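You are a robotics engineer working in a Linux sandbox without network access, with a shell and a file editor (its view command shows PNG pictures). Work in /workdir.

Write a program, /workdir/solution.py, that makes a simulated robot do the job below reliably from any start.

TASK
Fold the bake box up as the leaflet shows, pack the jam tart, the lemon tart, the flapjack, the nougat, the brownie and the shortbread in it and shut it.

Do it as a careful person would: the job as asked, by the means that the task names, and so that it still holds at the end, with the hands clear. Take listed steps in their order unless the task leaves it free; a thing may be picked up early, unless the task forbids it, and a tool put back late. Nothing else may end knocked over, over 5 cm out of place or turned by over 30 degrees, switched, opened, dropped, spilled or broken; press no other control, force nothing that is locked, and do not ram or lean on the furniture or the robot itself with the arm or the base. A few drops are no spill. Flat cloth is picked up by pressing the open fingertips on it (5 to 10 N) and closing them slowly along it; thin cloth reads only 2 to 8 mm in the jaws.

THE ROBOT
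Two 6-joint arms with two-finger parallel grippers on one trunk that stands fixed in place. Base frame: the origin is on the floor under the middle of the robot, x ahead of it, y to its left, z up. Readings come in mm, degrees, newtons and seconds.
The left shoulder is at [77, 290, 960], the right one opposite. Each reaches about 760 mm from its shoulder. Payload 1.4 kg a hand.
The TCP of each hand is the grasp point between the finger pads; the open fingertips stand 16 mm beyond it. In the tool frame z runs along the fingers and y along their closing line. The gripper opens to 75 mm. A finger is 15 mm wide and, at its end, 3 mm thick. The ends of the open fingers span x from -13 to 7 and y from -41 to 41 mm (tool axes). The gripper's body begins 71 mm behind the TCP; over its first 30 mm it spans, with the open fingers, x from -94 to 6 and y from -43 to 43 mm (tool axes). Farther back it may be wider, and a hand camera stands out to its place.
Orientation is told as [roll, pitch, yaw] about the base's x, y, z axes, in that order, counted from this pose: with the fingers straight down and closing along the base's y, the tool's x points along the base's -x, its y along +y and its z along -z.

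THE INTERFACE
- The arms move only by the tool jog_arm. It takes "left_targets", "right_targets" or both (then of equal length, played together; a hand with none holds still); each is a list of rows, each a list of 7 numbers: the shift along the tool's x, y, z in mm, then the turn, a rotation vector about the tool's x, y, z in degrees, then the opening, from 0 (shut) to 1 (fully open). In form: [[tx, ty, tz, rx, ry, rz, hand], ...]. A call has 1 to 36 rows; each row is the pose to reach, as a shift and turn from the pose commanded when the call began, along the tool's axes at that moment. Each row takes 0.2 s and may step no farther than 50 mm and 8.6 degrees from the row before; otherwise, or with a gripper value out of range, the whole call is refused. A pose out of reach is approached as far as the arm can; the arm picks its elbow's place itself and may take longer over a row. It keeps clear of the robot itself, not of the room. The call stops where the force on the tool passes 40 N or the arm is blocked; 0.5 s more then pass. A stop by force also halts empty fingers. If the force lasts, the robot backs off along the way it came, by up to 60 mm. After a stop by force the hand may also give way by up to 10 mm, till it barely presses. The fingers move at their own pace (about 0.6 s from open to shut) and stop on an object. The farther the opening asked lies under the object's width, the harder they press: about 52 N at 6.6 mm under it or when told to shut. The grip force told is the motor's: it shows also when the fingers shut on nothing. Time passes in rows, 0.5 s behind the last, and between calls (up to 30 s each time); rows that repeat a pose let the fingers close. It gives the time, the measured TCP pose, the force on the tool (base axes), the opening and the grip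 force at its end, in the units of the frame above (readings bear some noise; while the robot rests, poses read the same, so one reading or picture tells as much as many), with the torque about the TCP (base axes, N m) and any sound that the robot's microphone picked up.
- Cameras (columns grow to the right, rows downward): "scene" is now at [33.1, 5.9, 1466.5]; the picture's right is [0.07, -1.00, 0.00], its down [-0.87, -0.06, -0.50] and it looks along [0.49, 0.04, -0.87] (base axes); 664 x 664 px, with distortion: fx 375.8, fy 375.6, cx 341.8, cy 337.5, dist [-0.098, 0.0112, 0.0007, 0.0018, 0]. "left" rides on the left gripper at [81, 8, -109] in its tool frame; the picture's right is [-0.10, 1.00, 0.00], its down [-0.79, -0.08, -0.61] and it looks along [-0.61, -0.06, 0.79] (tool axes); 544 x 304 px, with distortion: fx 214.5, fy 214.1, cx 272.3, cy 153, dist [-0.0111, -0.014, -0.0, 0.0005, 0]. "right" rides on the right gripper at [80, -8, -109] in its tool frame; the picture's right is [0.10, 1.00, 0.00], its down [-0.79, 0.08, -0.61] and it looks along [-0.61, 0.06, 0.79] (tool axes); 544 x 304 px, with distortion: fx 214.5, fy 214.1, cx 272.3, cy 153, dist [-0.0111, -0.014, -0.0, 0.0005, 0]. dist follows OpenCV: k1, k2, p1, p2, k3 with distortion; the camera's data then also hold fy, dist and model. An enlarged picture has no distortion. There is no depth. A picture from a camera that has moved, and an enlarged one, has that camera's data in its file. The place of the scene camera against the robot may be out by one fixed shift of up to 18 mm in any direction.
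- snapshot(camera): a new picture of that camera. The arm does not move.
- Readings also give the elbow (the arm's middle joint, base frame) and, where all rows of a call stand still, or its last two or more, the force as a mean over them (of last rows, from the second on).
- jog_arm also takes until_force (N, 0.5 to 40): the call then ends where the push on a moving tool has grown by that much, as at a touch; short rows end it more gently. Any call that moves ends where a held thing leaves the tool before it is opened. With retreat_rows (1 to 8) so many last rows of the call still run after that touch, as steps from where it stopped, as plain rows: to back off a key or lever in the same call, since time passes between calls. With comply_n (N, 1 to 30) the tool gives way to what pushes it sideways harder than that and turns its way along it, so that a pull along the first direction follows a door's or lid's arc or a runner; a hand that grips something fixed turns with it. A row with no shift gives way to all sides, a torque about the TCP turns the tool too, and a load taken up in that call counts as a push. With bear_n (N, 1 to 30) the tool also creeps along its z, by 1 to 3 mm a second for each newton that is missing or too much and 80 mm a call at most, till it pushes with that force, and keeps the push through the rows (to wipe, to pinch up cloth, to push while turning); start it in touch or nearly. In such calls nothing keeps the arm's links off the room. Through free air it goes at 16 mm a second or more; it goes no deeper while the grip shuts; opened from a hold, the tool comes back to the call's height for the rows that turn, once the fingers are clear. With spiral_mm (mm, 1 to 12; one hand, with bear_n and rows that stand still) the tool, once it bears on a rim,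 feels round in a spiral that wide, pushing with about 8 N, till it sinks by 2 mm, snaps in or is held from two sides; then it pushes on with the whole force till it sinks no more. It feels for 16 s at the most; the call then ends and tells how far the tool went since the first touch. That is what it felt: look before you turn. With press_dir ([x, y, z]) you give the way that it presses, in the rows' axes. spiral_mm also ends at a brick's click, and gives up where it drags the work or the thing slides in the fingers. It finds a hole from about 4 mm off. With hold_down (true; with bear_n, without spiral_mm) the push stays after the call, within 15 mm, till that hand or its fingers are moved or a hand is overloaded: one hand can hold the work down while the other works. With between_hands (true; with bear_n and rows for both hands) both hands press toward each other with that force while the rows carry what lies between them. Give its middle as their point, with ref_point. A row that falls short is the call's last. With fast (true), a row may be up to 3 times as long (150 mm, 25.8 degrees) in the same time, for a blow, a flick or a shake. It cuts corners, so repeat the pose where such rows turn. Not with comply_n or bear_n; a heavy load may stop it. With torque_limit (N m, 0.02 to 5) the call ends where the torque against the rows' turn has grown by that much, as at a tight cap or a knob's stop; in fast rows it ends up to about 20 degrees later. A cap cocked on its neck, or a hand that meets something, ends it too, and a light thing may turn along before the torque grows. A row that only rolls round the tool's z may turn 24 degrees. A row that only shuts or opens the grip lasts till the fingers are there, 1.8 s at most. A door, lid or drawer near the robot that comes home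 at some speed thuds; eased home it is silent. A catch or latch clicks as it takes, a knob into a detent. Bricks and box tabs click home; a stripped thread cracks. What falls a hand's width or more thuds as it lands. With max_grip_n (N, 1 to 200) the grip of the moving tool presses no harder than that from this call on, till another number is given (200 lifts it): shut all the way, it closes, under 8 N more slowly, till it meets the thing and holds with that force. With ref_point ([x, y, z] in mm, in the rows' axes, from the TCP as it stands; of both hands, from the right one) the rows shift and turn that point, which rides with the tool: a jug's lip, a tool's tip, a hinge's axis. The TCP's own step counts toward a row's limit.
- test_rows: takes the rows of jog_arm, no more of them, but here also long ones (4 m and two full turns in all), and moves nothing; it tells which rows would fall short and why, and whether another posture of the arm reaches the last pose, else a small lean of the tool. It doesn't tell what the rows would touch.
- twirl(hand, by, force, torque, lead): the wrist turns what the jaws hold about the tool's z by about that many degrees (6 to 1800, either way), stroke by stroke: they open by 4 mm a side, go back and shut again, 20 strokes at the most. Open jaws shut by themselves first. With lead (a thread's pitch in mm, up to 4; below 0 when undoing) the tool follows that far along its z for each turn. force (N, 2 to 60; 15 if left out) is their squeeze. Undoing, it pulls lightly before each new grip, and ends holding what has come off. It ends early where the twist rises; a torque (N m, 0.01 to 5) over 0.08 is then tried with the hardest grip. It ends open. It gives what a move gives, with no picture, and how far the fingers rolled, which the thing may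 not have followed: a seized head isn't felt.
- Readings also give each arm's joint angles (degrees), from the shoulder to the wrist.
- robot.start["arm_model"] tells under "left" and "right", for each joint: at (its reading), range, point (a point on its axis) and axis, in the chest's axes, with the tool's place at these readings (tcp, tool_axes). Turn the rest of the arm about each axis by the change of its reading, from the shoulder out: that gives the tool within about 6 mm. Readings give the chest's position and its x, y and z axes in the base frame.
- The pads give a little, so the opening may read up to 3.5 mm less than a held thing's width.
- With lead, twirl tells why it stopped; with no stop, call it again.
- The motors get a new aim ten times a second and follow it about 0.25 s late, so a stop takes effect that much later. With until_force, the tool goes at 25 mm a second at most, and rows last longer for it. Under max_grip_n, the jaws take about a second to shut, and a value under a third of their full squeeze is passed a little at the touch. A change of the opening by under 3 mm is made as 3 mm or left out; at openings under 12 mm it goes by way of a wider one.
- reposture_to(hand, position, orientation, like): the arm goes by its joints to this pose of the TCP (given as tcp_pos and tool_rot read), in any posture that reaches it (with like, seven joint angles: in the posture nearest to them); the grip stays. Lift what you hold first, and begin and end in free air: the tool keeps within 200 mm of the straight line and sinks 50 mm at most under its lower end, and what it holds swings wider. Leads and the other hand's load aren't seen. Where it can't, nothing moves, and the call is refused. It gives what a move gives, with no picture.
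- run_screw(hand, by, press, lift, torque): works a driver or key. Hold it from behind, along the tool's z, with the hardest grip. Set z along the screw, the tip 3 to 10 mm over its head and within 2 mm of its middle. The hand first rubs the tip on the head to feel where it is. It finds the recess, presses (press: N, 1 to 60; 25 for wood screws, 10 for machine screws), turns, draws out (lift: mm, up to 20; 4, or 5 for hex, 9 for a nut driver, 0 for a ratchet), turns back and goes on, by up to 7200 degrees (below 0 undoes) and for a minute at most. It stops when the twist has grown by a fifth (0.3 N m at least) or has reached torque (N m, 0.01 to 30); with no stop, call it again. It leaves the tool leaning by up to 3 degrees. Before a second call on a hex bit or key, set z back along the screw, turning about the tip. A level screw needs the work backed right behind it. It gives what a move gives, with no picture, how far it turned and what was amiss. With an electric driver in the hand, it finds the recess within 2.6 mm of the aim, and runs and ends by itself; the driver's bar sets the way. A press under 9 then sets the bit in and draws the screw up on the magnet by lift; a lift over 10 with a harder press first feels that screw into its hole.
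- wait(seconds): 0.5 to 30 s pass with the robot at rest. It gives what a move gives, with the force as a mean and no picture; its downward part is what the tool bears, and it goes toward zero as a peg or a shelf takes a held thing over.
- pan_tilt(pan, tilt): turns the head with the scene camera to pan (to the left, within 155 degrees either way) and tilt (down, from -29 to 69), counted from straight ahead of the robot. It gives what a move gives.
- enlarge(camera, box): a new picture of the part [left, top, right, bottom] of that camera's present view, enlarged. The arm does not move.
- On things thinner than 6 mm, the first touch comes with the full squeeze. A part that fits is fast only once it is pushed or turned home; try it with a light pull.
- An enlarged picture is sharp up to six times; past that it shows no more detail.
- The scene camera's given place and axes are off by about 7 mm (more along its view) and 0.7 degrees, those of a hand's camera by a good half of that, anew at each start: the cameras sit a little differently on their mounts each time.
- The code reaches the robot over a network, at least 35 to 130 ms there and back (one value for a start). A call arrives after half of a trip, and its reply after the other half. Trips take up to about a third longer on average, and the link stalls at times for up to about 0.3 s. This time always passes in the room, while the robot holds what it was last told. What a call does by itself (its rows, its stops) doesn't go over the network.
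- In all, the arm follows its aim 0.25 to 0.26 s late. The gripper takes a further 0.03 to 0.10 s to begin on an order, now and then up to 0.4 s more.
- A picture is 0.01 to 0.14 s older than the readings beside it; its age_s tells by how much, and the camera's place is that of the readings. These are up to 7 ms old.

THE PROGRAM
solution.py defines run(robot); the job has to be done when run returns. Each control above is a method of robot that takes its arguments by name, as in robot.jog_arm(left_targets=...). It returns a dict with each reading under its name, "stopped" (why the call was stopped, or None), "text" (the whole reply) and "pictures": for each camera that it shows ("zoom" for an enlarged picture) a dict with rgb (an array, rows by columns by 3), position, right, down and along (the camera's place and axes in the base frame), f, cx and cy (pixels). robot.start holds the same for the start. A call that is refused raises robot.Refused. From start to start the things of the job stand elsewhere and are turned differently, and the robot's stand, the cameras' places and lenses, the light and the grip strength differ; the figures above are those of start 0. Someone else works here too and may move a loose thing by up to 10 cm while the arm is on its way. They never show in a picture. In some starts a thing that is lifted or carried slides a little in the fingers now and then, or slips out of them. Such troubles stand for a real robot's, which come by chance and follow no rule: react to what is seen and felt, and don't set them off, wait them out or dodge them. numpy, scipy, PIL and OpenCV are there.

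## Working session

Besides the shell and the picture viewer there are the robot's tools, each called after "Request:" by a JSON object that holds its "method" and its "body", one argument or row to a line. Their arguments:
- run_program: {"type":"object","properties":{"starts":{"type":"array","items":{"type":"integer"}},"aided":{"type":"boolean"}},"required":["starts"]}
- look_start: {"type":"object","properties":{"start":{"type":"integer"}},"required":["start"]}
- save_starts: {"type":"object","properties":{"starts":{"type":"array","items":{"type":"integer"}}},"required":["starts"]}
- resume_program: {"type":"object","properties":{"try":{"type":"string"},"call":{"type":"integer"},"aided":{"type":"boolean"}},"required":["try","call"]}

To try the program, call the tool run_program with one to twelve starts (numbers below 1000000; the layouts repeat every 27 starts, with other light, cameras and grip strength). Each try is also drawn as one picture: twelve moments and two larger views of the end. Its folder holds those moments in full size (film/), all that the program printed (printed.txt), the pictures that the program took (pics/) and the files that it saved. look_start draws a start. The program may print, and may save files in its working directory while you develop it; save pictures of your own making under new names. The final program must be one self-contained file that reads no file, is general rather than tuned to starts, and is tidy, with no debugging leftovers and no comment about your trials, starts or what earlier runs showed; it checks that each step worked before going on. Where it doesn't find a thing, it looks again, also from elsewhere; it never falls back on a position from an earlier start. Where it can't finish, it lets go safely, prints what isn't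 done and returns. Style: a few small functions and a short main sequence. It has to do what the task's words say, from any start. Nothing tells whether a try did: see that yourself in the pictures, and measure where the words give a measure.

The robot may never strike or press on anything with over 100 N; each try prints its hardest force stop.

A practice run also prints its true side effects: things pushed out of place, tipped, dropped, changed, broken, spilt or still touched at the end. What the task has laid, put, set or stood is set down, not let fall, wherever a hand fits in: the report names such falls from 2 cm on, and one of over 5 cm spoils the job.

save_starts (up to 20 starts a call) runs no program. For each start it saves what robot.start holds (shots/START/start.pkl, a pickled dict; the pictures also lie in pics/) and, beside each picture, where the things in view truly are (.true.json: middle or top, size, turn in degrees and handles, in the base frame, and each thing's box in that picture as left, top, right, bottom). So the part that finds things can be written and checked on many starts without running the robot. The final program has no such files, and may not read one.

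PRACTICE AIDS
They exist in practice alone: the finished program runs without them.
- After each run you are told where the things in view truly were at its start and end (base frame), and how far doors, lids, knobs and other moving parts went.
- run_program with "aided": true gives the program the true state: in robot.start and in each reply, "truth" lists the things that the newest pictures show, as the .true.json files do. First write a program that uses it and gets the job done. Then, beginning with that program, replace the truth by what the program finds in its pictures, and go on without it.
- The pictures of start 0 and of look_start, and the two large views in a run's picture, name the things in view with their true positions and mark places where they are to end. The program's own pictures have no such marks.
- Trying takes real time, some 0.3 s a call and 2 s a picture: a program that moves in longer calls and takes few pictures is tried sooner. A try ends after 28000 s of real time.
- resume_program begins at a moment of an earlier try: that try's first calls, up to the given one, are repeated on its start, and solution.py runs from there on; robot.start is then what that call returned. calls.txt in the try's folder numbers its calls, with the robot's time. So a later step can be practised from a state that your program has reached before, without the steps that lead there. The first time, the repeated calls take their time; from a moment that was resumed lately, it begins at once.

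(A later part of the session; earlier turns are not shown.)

```bash
cd /workdir && cat src/a_arm.py src/b_box.py
```

```text
import copy
import itertools
import math
import re

import cv2
import numpy as np
from scipy.ndimage import gaussian_filter, map_coordinates
from scipy.optimize import least_squares
from scipy.spatial import ConvexHull
from scipy.spatial.distance import cdist
from scipy.spatial.transform import Rotation

# Lengths are in mm, angles in degrees, forces in newtons.
HANDS = ('left', 'right')
SHOULDER = {'left': np.array([60, 300, 960.0]), 'right': np.array([60, -300, 960.0])}
LIMITS = np.array([[-140, -88, 24, -88, -88, -118], [140, 118, 175, 88, 88, 118]])
STIFFNESS = np.array([80, 80, 80, 10, 10, 10]) * 1000.0
LEVERS = np.array([400, 400, 350, 220, 170, 60])
FRICTION = np.array([0.17, 0.45, 0.4, 0.3, 0.27, 0.25])
DOWN = np.diag([-1.0, 1.0, -1.0])
X, Y, UP = np.eye(3)
TIP = np.array([-2, 0, 15.5])
TABLE, CARD = 740.0, 2.8


class Trouble(Exception):
    """The job cannot go on."""


def other(hand):
    return HANDS[hand == 'left']


def unit(v):
    return v / np.linalg.norm(v, axis=-1, keepdims=True)


def turn(axis, angle):
    """The rotation matrices about an axis, for one angle or an array of them."""
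    x, y, z = axis
    K = np.array([[0, -z, y], [z, 0, -x], [-y, x, 0]]) / np.sqrt(x * x + y * y + z * z)
    a = np.radians(angle)[..., None, None]
    return np.eye(3) + np.sin(a) * K + (1 - np.cos(a)) * (K @ K)


def spun(vector):
    return Rotation.from_rotvec(vector, degrees=True).as_matrix()


def spin_of(R):
    return Rotation.from_matrix(R).as_rotvec(degrees=True)


def polar(a, b, angle):
    return a * np.cos(np.radians(angle)) + b * np.sin(np.radians(angle))


def aim(azimuth, tilt, roll):
    """The fingers point down, lean by tilt toward azimuth, and are rolled about themselves."""
    return turn(UP, azimuth) @ turn(-Y, tilt) @ turn(UP, roll) @ DOWN


def chain(hand, q):
    """The joints' places and axes, the TCP and the tool's axes at these joint angles."""
    p, R, points, axes = SHOULDER[hand], np.eye(3), [], []
    for axis, angle, link in zip((UP, Y, Y, Y, UP, X), q - [0, 0, 90, 0, 0, 0],
                                 ((20, 0, 0), (0, 0, 264), (245, 0, 60), (74, 0, 0), (0, 0, 0), (166.3, 0, -44))):
        points.append(p)
        axes.append(R @ axis)
        R = R @ turn(axis, angle)
        p = p + R @ link
    return np.array(points), np.array(axes), p, R @ turn(Y, 90)


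def forward(hand, q):
    return chain(hand, q)[2:]


def inverse(hand, p, R):
    """The joint angles of tool poses, and how many degrees each pose keeps from the nearest limit."""
    w = p - 166.3 * R[..., 2] - 44 * R[..., 0] - SHOULDER[hand]
    azimuth = np.degrees(np.arctan2(w[..., 1], w[..., 0]))
    R = turn(UP, -azimuth) @ R
    yaw = np.degrees(np.arcsin(np.clip(R[..., 1, 2], -1, 1)))
    pitch = np.arctan2(-R[..., 0, 2], -R[..., 2, 2]) + np.pi / 2
    r, h = np.hypot(w[..., 0], w[..., 1]) - 20 - 74 * np.cos(pitch), w[..., 2] + 74 * np.sin(pitch)
    d, a, b = np.hypot(r, h), 264.0, 252.2
    shoulder = 90 - np.degrees(np.arctan2(h, r) + np.arccos(np.clip((a * a + d * d - b * b) / (2 * a * d), -1, 1)))
    elbow = 193.76 - np.degrees(np.arccos(np.clip((a * a + b * b - d * d) / (2 * a * b), -1, 1)))
    pitch = np.degrees(pitch)
    M = np.swapaxes(turn(Y, pitch) @ turn(UP, yaw) @ turn(Y, 90), -1, -2) @ R
    roll = np.degrees(np.arctan2(M[..., 1, 0], M[..., 0, 0]))
    q = np.stack([azimuth, shoulder, elbow, pitch - shoulder - elbow + 90, yaw, roll], -1)
    return q, np.minimum(np.minimum(q - LIMITS[0], LIMITS[1] - q).min(-1), a + b - d)


class Pose:
    """A hand's true pose and opening, with the force that it is to exert at a point."""

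    def __init__(self, point, R, gap, force=(0, 0, 0), tool_point=TIP):
        self.point, self.R, self.gap, self.force = np.array(point, float), R, gap, np.array(force, float)
        self.p, self.extra = self.point - R @ tool_point, np.zeros(6)

    def shifted(self, by, gap=None):
        return Pose(self.p + self.R @ TIP + by, self.R, self.gap if gap is None else gap)

    def finger(self, sign):
        return self.p + self.R @ (TIP + sign * self.gap / 2 * Y)

    def hull(self):
        """Points all over the hand and its camera."""
        return (HAND + self.gap / 2 * np.outer(FINGER_SIDE, Y)) @ self.R.T + self.p


def hand_shape():
    """Points on the shut hand in the tool's axes, and the way each goes as it opens."""
    points = []
    for z, x0, thick in ((15.5, -8, 3.5), (5, -15, 5), (-5, -22, 7), (-17, -31, 10), (-30, -42, 14), (-42, -52, 19), (-55, -68, 25)):
        points += [(x, s * y, z, s) for x in np.linspace(x0, 5, 2 - x0 // 20) for s in (-1, 1) for y in (0, thick)]
    points += [(x, y, z, 0) for x in np.linspace(-94, 6, 5) for y in np.linspace(-55, 55, 5) for z in (-72, -100)]
    points += [(-44 + 32 * np.cos(a), 32 * np.sin(a), z, 0) for a in np.arange(6) * np.pi / 3 for z in (-130, -160, -190)]
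    points += [(88 + x, y, -118 + z, 0) for x in (-17, 17) for y in (-22, 22) for z in (-17, 17)]
    points += [(x, 0, -149 + 0.3 * x, 0) for x in (10, 40)]
    return np.array(points)[:, :3], np.array(points)[:, 3]


HAND, FINGER_SIDE = hand_shape()
CORNERS = np.array([*itertools.product((-94, 6), (-55, 55), (-72, -100)), *itertools.product([105], (-22, 22), (-101, -135)), TIP])


def arm_balls(hand, poses):
    """Balls (x, y, z, radius) that cover the arm and its hand in these poses."""
    balls = []
    for pose in poses:
        joints = chain(hand, inverse(hand, pose.p, pose.R)[0])[0]
        line = np.vstack([np.linspace(joints[1], joints[2], 5), np.linspace(joints[2], joints[3], 6), joints[4]])
        balls += [np.c_[line, np.full(len(line), 60)], np.c_[pose.hull(), np.full(len(HAND), 3)]]
    return np.vstack(balls)


def arm_parts(hand, pose):
    """Groups of points whose outlines cover the arm in a picture."""
    hull, joints = pose.hull(), chain(hand, inverse(hand, pose.p, pose.R)[0])[0]
    ball = 62 * np.vstack([np.eye(3), -np.eye(3), unit(np.array(list(itertools.product((-1, 1), repeat=3))))])
    links = [np.vstack([a + ball, b + ball]) for a, b in zip(joints[1:4], joints[2:5])]
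    return [hull[FINGER_SIDE == 1], hull[FINGER_SIDE == -1], hull[(FINGER_SIDE == 0) & (HAND[:, 0] < 8)], hull[HAND[:, 0] > 8]] + links


def clearance(a, b):
    return (cdist(a[:, :3], b[:, :3]) - a[:, 3:] - b[:, 3]).min()


def leeway(hand, p, R):
    """How far tool poses keep from the joints' limits and from the board that the arms stand on."""
    x, z = (R[..., k, :] @ CORNERS.T + p[..., k, None] for k in (0, 2))
    return np.minimum(inverse(hand, p, R)[1], 0.8 * np.maximum(x - 182, z - 888).min(-1))


def reach(hand, poses):
    return leeway(hand, np.array([x.p for x in poses]), np.array([x.R for x in poses])).min()


def in_steps(stations, step):
    """The rows (place, axes, opening) that lead from the first station through the others, slowly near the table."""
    rows = []
    for (p0, R0, g0), (p1, R1, g1) in zip(stations, stations[1:]):
        spin, most = spin_of(R0.T @ R1), min(step, 14 if min(p0[2], p1[2]) < TABLE + 70 else 45)
        n = int(max(np.linalg.norm(p1 - p0) / most, np.linalg.norm(spin) / min(8, step))) + 1
        rows += [(p0 + t * (p1 - p0), R0 @ spun(t * spin), g0 + t * (g1 - g0)) for t in np.arange(1, n + 1) / n]
    return rows


class Arms:
    """Moves the hands by true poses: it allows for the joints' zero errors and for their give under load."""

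    def __init__(self, robot):
        self.robot, self.reply = robot, robot.start
        self.zero = {h: np.zeros(6) for h in HANDS}
        self.usual_zero = dict(self.zero)
        self.lose_track()

    def lose_track(self):
        """At the start and after a stop, only the readings tell what the arms were last told."""
        self.told = {h: (*self.read(h), self.gap(h)) for h in HANDS}
        self.trail = {h: self.joints(h) - self.zero[h] for h in HANDS}
        self.unsure = set(HANDS)

    def read(self, hand):
        R = Rotation.from_euler('xyz', self.reply[hand + '_tool_rot'], degrees=True).as_matrix() @ DOWN
        return np.array(self.reply[hand + '_tcp_pos'], float), R

    def gap(self, hand):
        return self.reply[hand + '_finger_gap']

    def joints(self, hand):
        return inverse(hand, *self.read(hand))[0] + self.zero[hand]

    def pose(self, hand):
        p, R = forward(hand, self.joints(hand))
        return Pose(p + R @ TIP, R, self.gap(hand))

    def command(self, hand, pose):
        q = inverse(hand, pose.p, pose.R)[0]
        points, axes = chain(hand, q)[:2]
        give = np.degrees(np.cross(axes, pose.point - points) @ pose.force / STIFFNESS)
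        q = q - self.zero[hand]
        self.trail[hand] = np.clip(self.trail[hand], q - FRICTION, q + FRICTION)
        return (*forward(hand, np.clip(2 * q - self.trail[hand] + give + pose.extra, *LIMITS)), pose.gap)

    def move(self, hand, way, step=30.0, **options):
        """Goes through these poses, by at most step mm in a row. Card that slips from between the fingers does not end it."""
        rows = [self.command(hand, pose) for pose in way]
        while rows:
            rows = in_steps([self.told[hand]] + rows, step)
            count, (p0, R0, _) = math.ceil(len(rows) / math.ceil(len(rows) / 36)), self.told[hand]
            targets = [[*map(float, R0.T @ (p - p0)), *map(float, spin_of(R0.T @ R)), float(np.clip(g / 75, 0, 1))] for p, R, g in rows[:count]]
            due = self.reply['time_s'] + 0.2 * count
            self.reply = self.robot.jog_arm(**{hand + '_targets': targets}, **options)
            self.told[hand], stop = rows[count - 1], self.reply['stopped']
            if stop or self.reply['time_s'] < due:
                self.lose_track()
                note('STOP ' + ' '.join(l for l in self.reply['text'].split('\n') if 'row' in l or 'reach' in l)[:90], hand)
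                if 'left the tool' not in (stop or ''):
                    raise Trouble(f"the {hand} arm was stopped: {stop or 'its way is out of reach'}")
                count = int(re.search(r'row (\d+)', stop + f' row {count}')[1])
                self.anchor(hand)
            rows = rows[count:]

    def follow(self, hand, way, most=8.0, extra=np.zeros(6), **options):
        """Goes pose by pose, and makes up for what the soft joints lag with up to so much more force."""
        for pose in way:
            pose.extra = extra
            self.move(hand, [pose], 14, **options)
            extra = extra + 0.8 * (inverse(hand, pose.p, pose.R)[0] - self.joints(hand))
            extra = extra * min(1, most / np.abs(np.radians(extra) * STIFFNESS / LEVERS).max())
        return extra

    def way_to(self, hand, goal, height=130):
        """The poses that lead up, across by the joints, and down to the goal."""
        def above(pose):
            high = pose.shifted(max(0, TABLE + height - pose.point[2]) * UP)
            home = unit((SHOULDER[hand] - high.p) * [1, 1, 0])
            for _ in range(15):
                if inverse(hand, high.p, high.R)[1] < 4 and np.linalg.norm(high.p - SHOULDER[hand]) > 400:
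                    high = high.shifted(10 * home)
            return high
        here = self.pose(hand)
        here.gap = self.told[hand][2]
        a, b = above(here), above(goal)
        qa, qb = inverse(hand, a.p, a.R)[0], inverse(hand, b.p, b.R)[0]
        way = [here.shifted(min(60, a.p[2] - here.p[2]) * UP), a]
        for t in np.linspace(0, 1, int(np.abs(qa - qb).max() / 7) + 2)[1:]:
            p, R = forward(hand, qa + t * (qb - qa))
            tip = p + R @ TIP
            way.append(Pose(tip + max(0, min(a.point[2], b.point[2]) - tip[2]) * UP, R, goal.gap))
        return way + [goal.shifted(min(60, b.p[2] - goal.p[2]) * UP), goal]

    def travel(self, hand, goal, height=130):
        """Goes to the goal over the top of things, and slowly where it is low."""
        way, idle = self.way_to(hand, goal, height), arm_balls(other(hand), [self.pose(other(hand))])
        room = [clearance(arm_balls(hand, [pose]), idle) for pose in way]
        if min(room) < min(12, room[0] - 3):
            raise Trouble(f'the other arm is in the way of the {hand} one')
        self.move(hand, way, 45)
        self.goal = goal

    def park(self, *hands):
        for hand in hands:
            if np.linalg.norm(self.pose(hand).p - PARKED[hand].p) > 30:
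                self.travel(hand, PARKED[hand])
            if hand in self.unsure:
                self.anchor(hand)

    def anchor(self, hand):
        """Rows count from the pose last commanded, which only an absolute move makes known."""
        p, R = self.told[hand][:2]
        self.reply = self.robot.reposture_to(hand=hand, position=p.tolist(), like=list(self.reply[hand + '_joint angles']),
                                             orientation=Rotation.from_matrix(R @ DOWN).as_euler('xyz', degrees=True).tolist())
        self.unsure.discard(hand)

    def wait(self, seconds):
        self.reply = self.robot.wait(seconds=seconds)


PARKED = {'left': Pose([230, 470, 975], aim(20, 0, 0), 75), 'right': Pose([230, -400, 975], aim(-15, 0, 0), 75)}


def mirrored(points):
    return points + [(-u, v) for u, v in points[::-1]]


def die_line():
    """The panels of the flat blank (u to its right, v toward its lid): parent, point on the crease, way out, outline."""
    panels = {
        'base': (None, (0, 0), (0, 0), mirrored([(91.5, -76.5), (91.5, 76.5)])),
        'front wall': ('base', (0, -76.5), (0, -1), mirrored([(91.5, -123.7), (91.5, -76.5)])),
        'wall top': ('front wall', (0, -123.7), (0, -1), mirrored([(87.5, -130.4), (87.5, -123.7)])),
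        'inner wall': ('wall top', (0, -130.4), (0, -1),
                       mirrored([(32, -174.3), (35, -177.5), (64, -177.5), (67, -174.3), (85, -174.3), (87.5, -130.4)])),
        'back wall': ('base', (0, 76.5), (0, 1), mirrored([(91.5, 76.5), (91.5, 123.7)])),
        'lid': ('back wall', (0, 123.7), (0, 1), mirrored([(88, 123.7), (88, 267)])),
        'lid flap': ('lid', (0, 267), (0, 1), mirrored([(81, 267), (72, 305)]))}
    for side, s in (('left', -1), ('right', 1)):
        for name, parent, at, out, outline in (
                ('side', 'base', (91.5, 0), (1, 0), [(91.5, -73.3), (138.7, -73.3), (138.7, 73.3), (91.5, 73.3)]),
                ('front ear', side + ' side', (115.7, -73.3), (0, -1),
                 [(94.5, -132), (126, -132), (137, -111), (137, -73.3), (94.5, -73.3)]),
                ('back ear', side + ' side', (115.7, 73.3), (0, 1),
                 [(94.5, 73.3), (137, 73.3), (137, 107), (127, 126.5), (94.5, 126.5)]),
                ('lid wing', 'lid', (88, 195), (1, 0),
                 [(88, 128), (95, 130), (103, 135), (115, 151), (126, 172), (126, 245), (88, 260)])):
            panels[side + ' ' + name] = (parent, (s * at[0], at[1]), (s * out[0], out[1]), [(s * u, v) for u, v in outline[::s]])
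    return {name: (parent, np.array([*at, 0.0]), np.array([*out, 0.0]), np.array(outline, float))
            for name, (parent, at, out, outline) in panels.items()}


PANELS = die_line()


class Box:
    """The blank's place (x, y, yaw) on the table and the angle of each crease."""

    def __init__(self, place, angles=None):
        self.place = np.array(place, float)
        self.angles = {name: 0.0 for name in PANELS} | (angles or {})

    def but(self, angles=None, place=None):
        return Box(self.place if place is None else place, self.angles | (angles or {}))

    def frame(self, name):
        parent, at, out, _ = PANELS[name]
        if parent is None:
            return turn(UP, self.place[2]), np.array([*self.place[:2], TABLE + CARD / 2])
        R, t = self.frame(parent)
        fold = turn((out[1], -out[0], 0), self.angles[name])
        return R @ fold, t + R @ (at - fold @ at)

    def at(self, u, v, height=0.0):
        """The point so high over the table at these coordinates of the base."""
        R, t = self.frame('base')
        return t + R @ [u, v, height - CARD / 2]

    def crease(self, name):
        """A crease's middle, the way its flap points when unfolded, and the way it folds."""
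        parent, at, out, _ = PANELS[name]
        R, t = self.frame(parent)
        return t + R @ at, R @ out, R[:, 2]

    def bend(self, name):
        """A flap's angle; the two creases of the wall top count as one."""
        return self.angles[name] + (self.angles['inner wall'] if name == 'wall top' else 0)

    def balls(self, without=()):
        """Small balls along all edges that stand up from the table."""
        points = [[0, 0, 0]]
        for name in PANELS.keys() - set(without):
            R, t = self.frame(name)
            points += [p for p in rim(name, 10) @ R.T + t if p[2] > TABLE + 10]
        return np.c_[points, np.full(len(points), 1.5)]

    def footprint(self, names=PANELS):
        """Points along the panels' edges."""
        return np.vstack([rim(name, 40) @ self.frame(name)[0].T + self.frame(name)[1] for name in names])


def rim(name, step):
    corners = np.c_[PANELS[name][3], np.zeros(len(PANELS[name][3]))]
    return np.vstack([np.linspace(a, b, 1 + int(np.linalg.norm(a - b) / step), endpoint=False)
                      for a, b in zip(corners, np.roll(corners, 1, 0))])


def family(name):
    """A panel and all that hangs on it."""
    return [name] + [n for child in PANELS if PANELS[child][0] == name for n in family(child)]
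```

```bash
cd /workdir && cat src/c_see.py src/c_view.py
```

```text
def edge_table():
    """Points along the panels' edges and slots: their panel, place and way out, and whether the card is cut there."""
    rows = []
    slots = [np.array([(u, -66.7), (u + 35, -66.7), (u + 35, -71.6), (u, -71.6)]) for u in (-68, 33)]
    for index, outline in [(i, panel[3]) for i, panel in enumerate(PANELS.values())] + [(0, slot) for slot in slots]:
        for a, b in zip(outline, np.roll(outline, -1, 0)):
            count, out = int(np.linalg.norm(b - a) / 6), unit(np.array([b[1] - a[1], a[0] - b[0]]))
            for point in a + np.outer((np.arange(count) + 0.5) / max(count, 1), b - a):
                beyond = [i for i, panel in enumerate(PANELS.values())
                          if cv2.pointPolygonTest(panel[3].astype('f4'), point + out, False) > 0]
                rows.append((index, (*point, 0), (*out, 0), beyond in ([], [index]), beyond == [index]))
    return [np.array(column) for column in zip(*rows)]


EDGE_PANEL, EDGE_POINT, EDGE_OUT, EDGE_CUT, EDGE_SLOT = edge_table()
CONVEX = [ConvexHull(panel[3]).equations for panel in PANELS.values()]


def edges(box):
    """The edge points of the box, their ways out and their panels' normals."""
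    R, t = (np.array(x)[EDGE_PANEL] for x in zip(*map(box.frame, PANELS)))
    return (R @ EDGE_POINT[..., None])[..., 0] + t, (R @ EDGE_OUT[..., None])[..., 0], R[..., 2]


def first_hit(box, eye, points):
    """How far along the ray to each point the box is met: 1 at the point, infinite where it is missed."""
    nearest = np.full(len(points), np.inf)
    for name, sides in zip(PANELS, CONVEX):
        R, t = box.frame(name)
        start, rays = (eye - t) @ R, (points - eye) @ R
        far = -start[2] / np.where(rays[:, 2] == 0, 1e-9, rays[:, 2])
        inside = ((start + far[:, None] * rays)[:, :2] @ sides[:, :2].T + sides[:, 2]).max(1) < 0.3
        nearest = np.where(inside & (far > 0), np.minimum(nearest, far), nearest)
    return nearest


class View:
    """A picture and its camera's true place. white is high on card and low on wood and cut edges."""

    def __init__(self, picture):
        self.picture, self.eye = picture, np.array(picture['position'], float)
        self.axes = np.array([picture['right'], picture['down'], picture['along']], float)
        self.rgb = gaussian_filter(picture['rgb'].astype('f4'), (0.7, 0.7, 0))
        self.white = (self.rgb[..., 2] + 4) / (self.rgb[..., 0] + 35)

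    def moved(self, shift, R, pivot=0):
        """This view with its camera turned about the pivot and then shifted."""
        view = copy.copy(self)
        view.eye, view.axes = pivot + shift + R @ (self.eye - pivot), self.axes @ R.T
        return view

    def along_with(self, old, new):
        """This view, moved as a box moves from its old place to its new one."""
        return self.moved(new.at(0, 0) - old.at(0, 0), turn(UP, new.place[2] - old.place[2]), old.at(0, 0))

    def depth(self, points):
        return (points - self.eye) @ self.axes[2]

    def project(self, points):
        x, y, z = np.moveaxis((points - self.eye) @ self.axes.T, -1, 0)
        x, y = np.clip([x, y] / np.maximum(z, 1), -1.7, 1.7)
        k1, k2, p1, p2, _ = self.picture.get('dist', np.zeros(5))
        r2, f = x * x + y * y, self.picture['f']
        k = 1 + k1 * r2 + k2 * r2 * r2
        x, y = x * k + 2 * p1 * x * y + p2 * (r2 + 2 * x * x), y * k + p1 * (r2 + 2 * y * y) + 2 * p2 * x * y
        return np.stack([x * f + self.picture['cx'], y * self.picture.get('fy', f) + self.picture['cy']], -1)

    def sample(self, pixels):
        return map_coordinates(self.white, np.moveaxis(pixels[..., ::-1], -1, 0), order=1, cval=np.nan)

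    def colours(self, grid):
        return cv2.remap(self.rgb, self.project(grid).astype('f4'), None, cv2.INTER_LINEAR)

    def blank_out(self, groups):
        """Leaves out what these groups of points cover."""
        mask = np.zeros(self.white.shape, 'u1')
        for points in groups:
            if np.sum(self.depth(points) > 25) > 2:
                cv2.fillConvexPoly(mask, cv2.convexHull(self.project(points[self.depth(points) > 25]).astype('i4')), 1)
        self.white = np.where(cv2.dilate(mask, np.ones((11, 11))) > 0, np.nan, self.white)


class Borders:
    """The places where a view should show white card ending, at a cut edge or against the table."""

    def __init__(self, view, box, names=PANELS):
        points, outs, normals = edges(box)
        wanted = np.isin(EDGE_PANEL, [list(PANELS).index(name) for name in names])
        index = np.tile(np.nonzero(wanted & (view.depth(points) > 40))[0], 2)
        face = np.repeat([CARD / 2, -CARD / 2], len(index) // 2)
        points, outs, normals = points[index] + face[:, None] * normals[index], outs[index], normals[index]
        far = np.linalg.norm(points - view.eye, axis=1)[:, None]
        rays, pixel = (points - view.eye) / far, far / view.picture['f']
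        runs = np.cross(outs, normals)
        across = unit(np.cross(rays, runs))
        across *= np.sign(np.sum(across * (outs * -np.sum(rays * normals, 1)[:, None] + normals * np.sum(rays * outs, 1)[:, None]), 1)
                          * face)[:, None]
        cut = EDGE_CUT[index] & (-np.sum(rays * outs, 1) * CARD > 1.2 * pixel[:, 0])
        facing = np.sum(rays * normals, 1) * face < 0
        inner, here, outer = (first_hit(box, view.eye, points + k * across) for k in (-3, 0, 4))
        keep = np.isfinite(inner) & (np.minimum(inner, here) > 1 - 14 / far[:, 0])
        keep &= np.where(EDGE_SLOT[index], face > 0, cut | (facing & np.isinf(outer)))
        pixels = view.project(points)
        spacing = view.project(points + 6 * runs) - pixels + 1e-9
        keep &= index % np.ceil(4 / np.linalg.norm(spacing, axis=1)) == 0
        normals = unit(spacing)[:, ::-1] * [1, -1]
        normals *= np.sign(np.sum(normals * (view.project(points + across) - pixels), 1))[:, None]
        self.index, self.face, self.points, self.pixels, self.normals = (x[keep] for x in (index, face, points, pixels, normals))

    def at(self, box):
        points, _, normals = edges(box)
        return points[self.index] + self.face[:, None] * normals[self.index]

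    def find(self, view, reach):
        """How far off the clearest drop in whiteness lies, in pixels, and how clear it is; nan where hidden."""
        steps = np.arange(-reach - 1.5, reach + 1.6, 0.5)
        profile = view.sample(self.pixels[:, None] + steps[:, None] * self.normals[:, None])
        drops, steps = profile[:, :-4] - profile[:, 4:], steps[2:-2]
        best = np.nan_to_num(drops * np.exp(-0.5 * (steps / (reach + 1)) ** 2))[:, 1:-1].argmax(1) + 1
        a, b, c = (drops[np.arange(len(best)), best + k] for k in (-1, 0, 1))
        return steps[best] + 0.25 * np.clip((a - c) / np.minimum(a - 2 * b + c, -1e-6), -2, 2), b + 0 * profile.sum(1)

    def evidence(self, view, reach=1.5):
        """For each border point in sight, from 1 where the picture shows it to -0.6 where it does not."""
        drops = self.find(view, reach)[1]
        return np.clip(drops[np.isfinite(drops)] / 0.05 - 0.8, -0.6, 1)


def edge_maps(view, radius):
    """For eight directions, how clearly the whiteness drops that way within the radius of each pixel."""
    slopes, disc = np.gradient(gaussian_filter(view.white, 0.8)), cv2.getStructuringElement(cv2.MORPH_ELLIPSE, (2 * radius + 1,) * 2)
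    drops = [2.5 * (np.cos(a) * slopes[1] + np.sin(a) * slopes[0]) - 1.5 * np.hypot(*slopes) for a in np.arange(8) * np.pi / 4]
    maps = [cv2.blur(cv2.dilate(np.clip(np.nan_to_num(drop) / 0.025 - 0.3, 0, 1).astype('f4'), disc), (radius | 1,) * 2) for drop in drops]
    return np.pad(np.where(np.isnan(view.white), 0.4, maps), ((0, 0), (1, 1), (1, 1)), constant_values=0.4)


def likely_places(view, box, span, turn_span, names):
    """The box at the places near its own that fit the view, best first."""
    borders, step, middle = Borders(view, box, names), np.clip(span / 9, 3, 12), box.at(0, 0)
    maps = edge_maps(view, int(0.8 * step * view.picture['f'] / np.linalg.norm(middle - view.eye)) + 1)
    shifts, scores, places = level_grid(0, span, step).reshape(-1, 3), [], []
    for yaw in np.arange(-turn_span, turn_span + 0.1, step / 2.5):
        pixels = view.project((borders.points - middle) @ turn(UP, yaw).T + middle + shifts[:, None])
        column, row = np.moveaxis(np.clip(pixels + 1.5, 0, np.array(maps.shape[:0:-1]) - 1).astype(int), -1, 0)
        way = np.round((np.degrees(np.arctan2(*borders.normals.T[::-1])) - yaw) / 45).astype(int) % 8
        scores += list(maps[way, row, column].sum(1) - 2 * np.linalg.norm(shifts, axis=1) / span)
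        places += list(box.place + shifts + yaw * UP)
    scores, places = np.array(scores), np.array(places)
    for _ in range(4):
        yield box.but(place=places[scores.argmax()])
        scores[np.linalg.norm((places - places[scores.argmax()]) * [1, 1, 2], axis=1) < 3.5 * step] = -np.inf


def search_angle(view, box, name):
    """The angle of a crease that fits the view best. Either of the wall top's two creases may take the bend."""
    options = [{name: angle} for angle in np.arange(-46 if 'ear' in name else 0, 122, 2.0)]
    if name == 'wall top':
        options = [{name: share * angle, 'inner wall': (1 - share) * angle} for share in (0, 0.5, 1) for angle in np.arange(0, 182, 3.0)
                   if angle < 110 or share == 0.5]
    return max(map(box.but, options), key=lambda b: Borders(view, b, family(name)).evidence(view).sum() - 0.03 * abs(b.bend(name) - box.bend(name)))


def refine(view, box, pivot, slack, loose=(), names=PANELS, reaches=(6, 4, 2.5, 1.5)):
    """Fits the box's place, the loose creases and, within its slack, the camera's pose to the borders in the view."""
    def state(x):
        return view.moved(x[3:6], spun(x[6:9]), pivot), box.but({n: box.angles[n] + a for n, a in zip(loose, x[9:])}, box.place + x[:3])
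    spread = np.r_[slack, [5] * len(loose)] + 1e-3
    x = np.zeros(len(spread))
    for reach in reaches:
        borders = Borders(*state(x), names)
        offsets, drops = borders.find(state(x)[0], reach)
        good = drops > 0.04

        def misfit(x):
            camera, model = state(x)
            errors = np.sum((camera.project(borders.at(model)) - borders.pixels) * borders.normals, 1) - offsets
            return np.r_[np.arcsinh(errors[good] * 3 / reach) * reach / 6, x / spread]
        x = least_squares(misfit, x, x_scale=spread, max_nfev=5).x
    return state(x)


def match(view, box, pivot, slack, names=(), span=24, turn_span=6):
    """Fits the box to the view: first the panels that cannot have turned, then the named creases."""
    steady, fits = PANELS.keys() - {child for name in names for child in family(name)}, []
    for guess in likely_places(view, box, span, turn_span, steady):
        fit = refine(view, guess, pivot, slack, names=steady, reaches=(12, 8) * (span > 50) + (6, 4, 2.5, 1.5))
        fits.append((agreement(*fit, steady), fit))
        if fits[-1][0] > 0.9:
            break
    view, box = max(fits, key=lambda fit: fit[0])[1]
    for name in names:
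        box = search_angle(view, box, name)
    return refine(view, box, pivot, np.array(slack) / 2, names, reaches=(2.5, 1.5)) if names else (view, box)


def agreement(view, box, names=PANELS):
    """The share of the borders in sight that the view confirms; 0 when too few are in sight."""
    evidence = Borders(view, box, names).evidence(view)
    return np.mean(evidence > 0) if len(evidence) > 15 else 0.0


def level_grid(middle, span, step):
    offsets = np.arange(-span, span + 0.1, step)
    return middle + offsets[:, None, None] * X + offsets[:, None] * Y


def floor_map(view, box):
    """A function that tells how far points (x, y) keep from the table's edges and from the other things on it."""
    def distance(mask):
        return 4 * (cv2.distanceTransform(np.uint8(mask), cv2.DIST_L2, 5) - cv2.distanceTransform(np.uint8(~mask), cv2.DIST_L2, 5))
    grid = level_grid((500, 100, TABLE), 700, 4)
    colours = np.log(cv2.GaussianBlur(view.colours(grid), (0, 0), 1.5) + 10)
    warmth, light = colours[..., 0] - colours[..., 2], colours[..., 0]
    near = -distance(np.isfinite(first_hit(box, view.eye, grid.reshape(-1, 3))).reshape(light.shape))
    ring = (near > 20) & (near < 70)
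    wood = (warmth > 0.72 * np.median(warmth[ring])) & (light > np.median(light[ring]) - 0.75)
    free = cv2.morphologyEx(np.uint8(wood | (near < 14)), cv2.MORPH_OPEN, np.ones((9, 9)))
    labels = cv2.connectedComponents(cv2.morphologyEx(free & (light > np.median(light[ring]) - 0.4), cv2.MORPH_OPEN, np.ones((9, 9))))[1]
    outline = cv2.convexHull(cv2.findNonZero(np.uint8(labels == np.median(labels[near < 0]))))
    table = cv2.fillConvexPoly(np.zeros_like(free), outline, 1) > 0
    things = cv2.morphologyEx(np.uint8((distance(table) > 25) & (free == 0) & np.isfinite(view.sample(view.project(grid)))), cv2.MORPH_OPEN, np.ones((9, 9)))
    room = np.minimum(distance(table) + 8, distance(things == 0) - 30)
    return lambda points: map_coordinates(room, np.moveaxis(points - grid[0, 0, :2], -1, 0) / 4, order=1, cval=-99)


BOARD = [level_grid((x, y, 880), 55, 55) for x in (5, 115) for y in range(-385, 386, 110)]


def mounted(view, mount):
    return view.moved(mount[:3], spun(mount[3:]), view.eye)


class Cameras:
    """Takes pictures, and knows how far each camera sits off its given place."""

    def __init__(self, arms):
        self.arms, self.robot = arms, arms.robot
        self.mounts = {camera: np.zeros(6) for camera in HANDS + ('scene',)}

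    def without_arms(self, view, own=None):
        parts = {hand: arm_parts(hand, self.arms.pose(hand)) for hand in HANDS}
        view.blank_out([part for hand in HANDS for part in parts[hand][:3 if hand == own else None]] + BOARD)
        return view

    def hand(self, hand):
        self.arms.wait(0.5)
        (p, R), pose = self.arms.read(hand), self.arms.pose(hand)
        in_tool = View(self.robot.snapshot(camera=hand)['pictures'][hand]).moved(-p, R.T, p)
        view = mounted(in_tool, self.mounts[hand]).moved(pose.p, pose.R)
        view.in_tool = in_tool
        return self.without_arms(view, hand)

    def scene(self, points=None):
        """The whole view from the head, or an enlarged one of these points."""
        view = mounted(View(self.robot.snapshot(camera='scene')['pictures']['scene']), self.mounts['scene'])
        if points is not None:
            pixels, size = view.project(points), np.array(view.white.shape[::-1])
            frame = np.clip([pixels.min(0) - 15, pixels.max(0) + 15], 0, size - 1).astype(int).ravel().tolist()
            view = mounted(View(self.robot.enlarge(camera='scene', box=frame)['pictures']['zoom']), self.mounts['scene'])
        return self.without_arms(view)


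def lookouts(hand, box):
    """Varied poses from which a hand's camera has the whole blank in view."""
    idle = arm_balls(other(hand), [PARKED[other(hand)]])
    for roll, lean, v in ((-75, 0, 100), (-20, 20, 20), (25, -10, 100), (80, 10, 20)):
        target, options = box.at(0, v), []
        azimuth = np.degrees(np.arctan2(*(target - SHOULDER[hand])[1::-1]))
        for tilt, far, share in itertools.product(range(-30, 41, 10), range(300, 520, 40), (1, 0.6)):
            pose = Pose(target, aim(azimuth, tilt, share * roll), 75, tool_point=[80 - 0.61 * far, 0, 0.79 * far - 109]).shifted(0 * UP)
            room = min(reach(hand, [pose]), pose.hull()[:, 2].min() - TABLE - 60, 600 - pose.hull()[:, 0].max(),
                       clearance(arm_balls(hand, [pose]), idle) - 60, 14)
            options.append((5 * room - far / 10 - 0.3 * abs(tilt - lean) + 20 * share, pose))
        yield max(options, key=lambda option: option[0])[1]


APEXES = np.array([[5, -39.2, 16], [5, 39.2, 16]])


def fingertips(views):
    """Where the open fingers end in a hand's pictures: they alone are dark in all of them."""
    light = np.max([view.rgb[..., 0] for view in views], 0)
    tips = []
    for corner in views[0].in_tool.project(APEXES).astype(int) - 32:
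        patch = cv2.resize(light[corner[1]:, corner[0]:][:64, :64], None, fx=4, fy=4)
        rows, columns = np.nonzero(patch < (np.percentile(patch, 2) + np.median(patch)) / 2)
        tips.append(corner + np.array([columns[rows < rows.min() + 6].mean(), rows.min() - 2]) / 4 - 0.375)
    return np.array(tips)


def sightings(cameras, box):
    """Views of the blank from several poses of each hand, with the hand and its joints' readings."""
    for hand in HANDS:
        for pose in lookouts(hand, box):
            cameras.arms.travel(hand, pose)
            yield cameras.hand(hand), hand, cameras.arms.joints(hand) - cameras.arms.zero[hand]
        cameras.arms.park(hand)


def calibration(sights, box):
    """The blank at its true place, and for each hand the joints' zero errors and the camera's mount."""
    tips = {hand: fingertips([view for view, h, _ in sights if h == hand]) for hand in HANDS}
    spread = np.r_[15, 15, 1, np.tile([1.2, 1.5, 1.5, 2.5, 2, 2.5, 6, 6, 6, 0.4, 0.4, 0.4], 2)]

    def unpacked(x):
        return box.but(place=box.place + x[:3]), dict(zip(HANDS, x[3:].reshape(2, 2, 6)))

    def expected(errors, view, hand, joints):
        return mounted(view.in_tool, errors[hand][1]).moved(*forward(hand, joints + errors[hand][0]))

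    def misfit(x):
        (blank, errors), terms = unpacked(x), [x / spread]
        for sight, seen, there in fits:
            told, true = expected(errors, *sight), seen.along_with(there, blank)
            terms += [(true.eye - told.eye + 100 * (true.axes[2] - told.axes[2])) / 2, spin_of(true.axes.T @ told.axes) / 0.5]
        return np.concatenate(terms + [(mounted(view.in_tool, errors[h][1]).project(APEXES) - tips[h]).ravel() / 1.4 for view, h, _ in sights])
    x, fits = np.zeros(27), []
    for span in (72, 54, 24):
        x = least_squares(misfit, x, x_scale=spread, loss='cauchy', f_scale=3).x
        (blank, errors), fits = unpacked(x), []
        for sight in sights:
            view = expected(errors, *sight)
            view.white = sight[0].white
            seen, there = match(view, blank, blank.at(0, 60), np.array([30, 30, 6, 0, 0, 20, 4, 4, 0]) * span / 72, (), span, span / 6)
            fits += [(sight, seen, there)] * int(agreement(seen, there) > 0.8)
    if min(sum(sight[1] == hand for sight, _, _ in fits) for hand in HANDS) < 2:
        raise Trouble('a hand camera does not see the blank')
    x = least_squares(misfit, x, x_scale=spread, loss='cauchy', f_scale=3).x
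    note('cal %s rms %.2f' % (len(fits), np.sqrt(np.mean(misfit(x)[27:] ** 2))))
    return unpacked(x)
```

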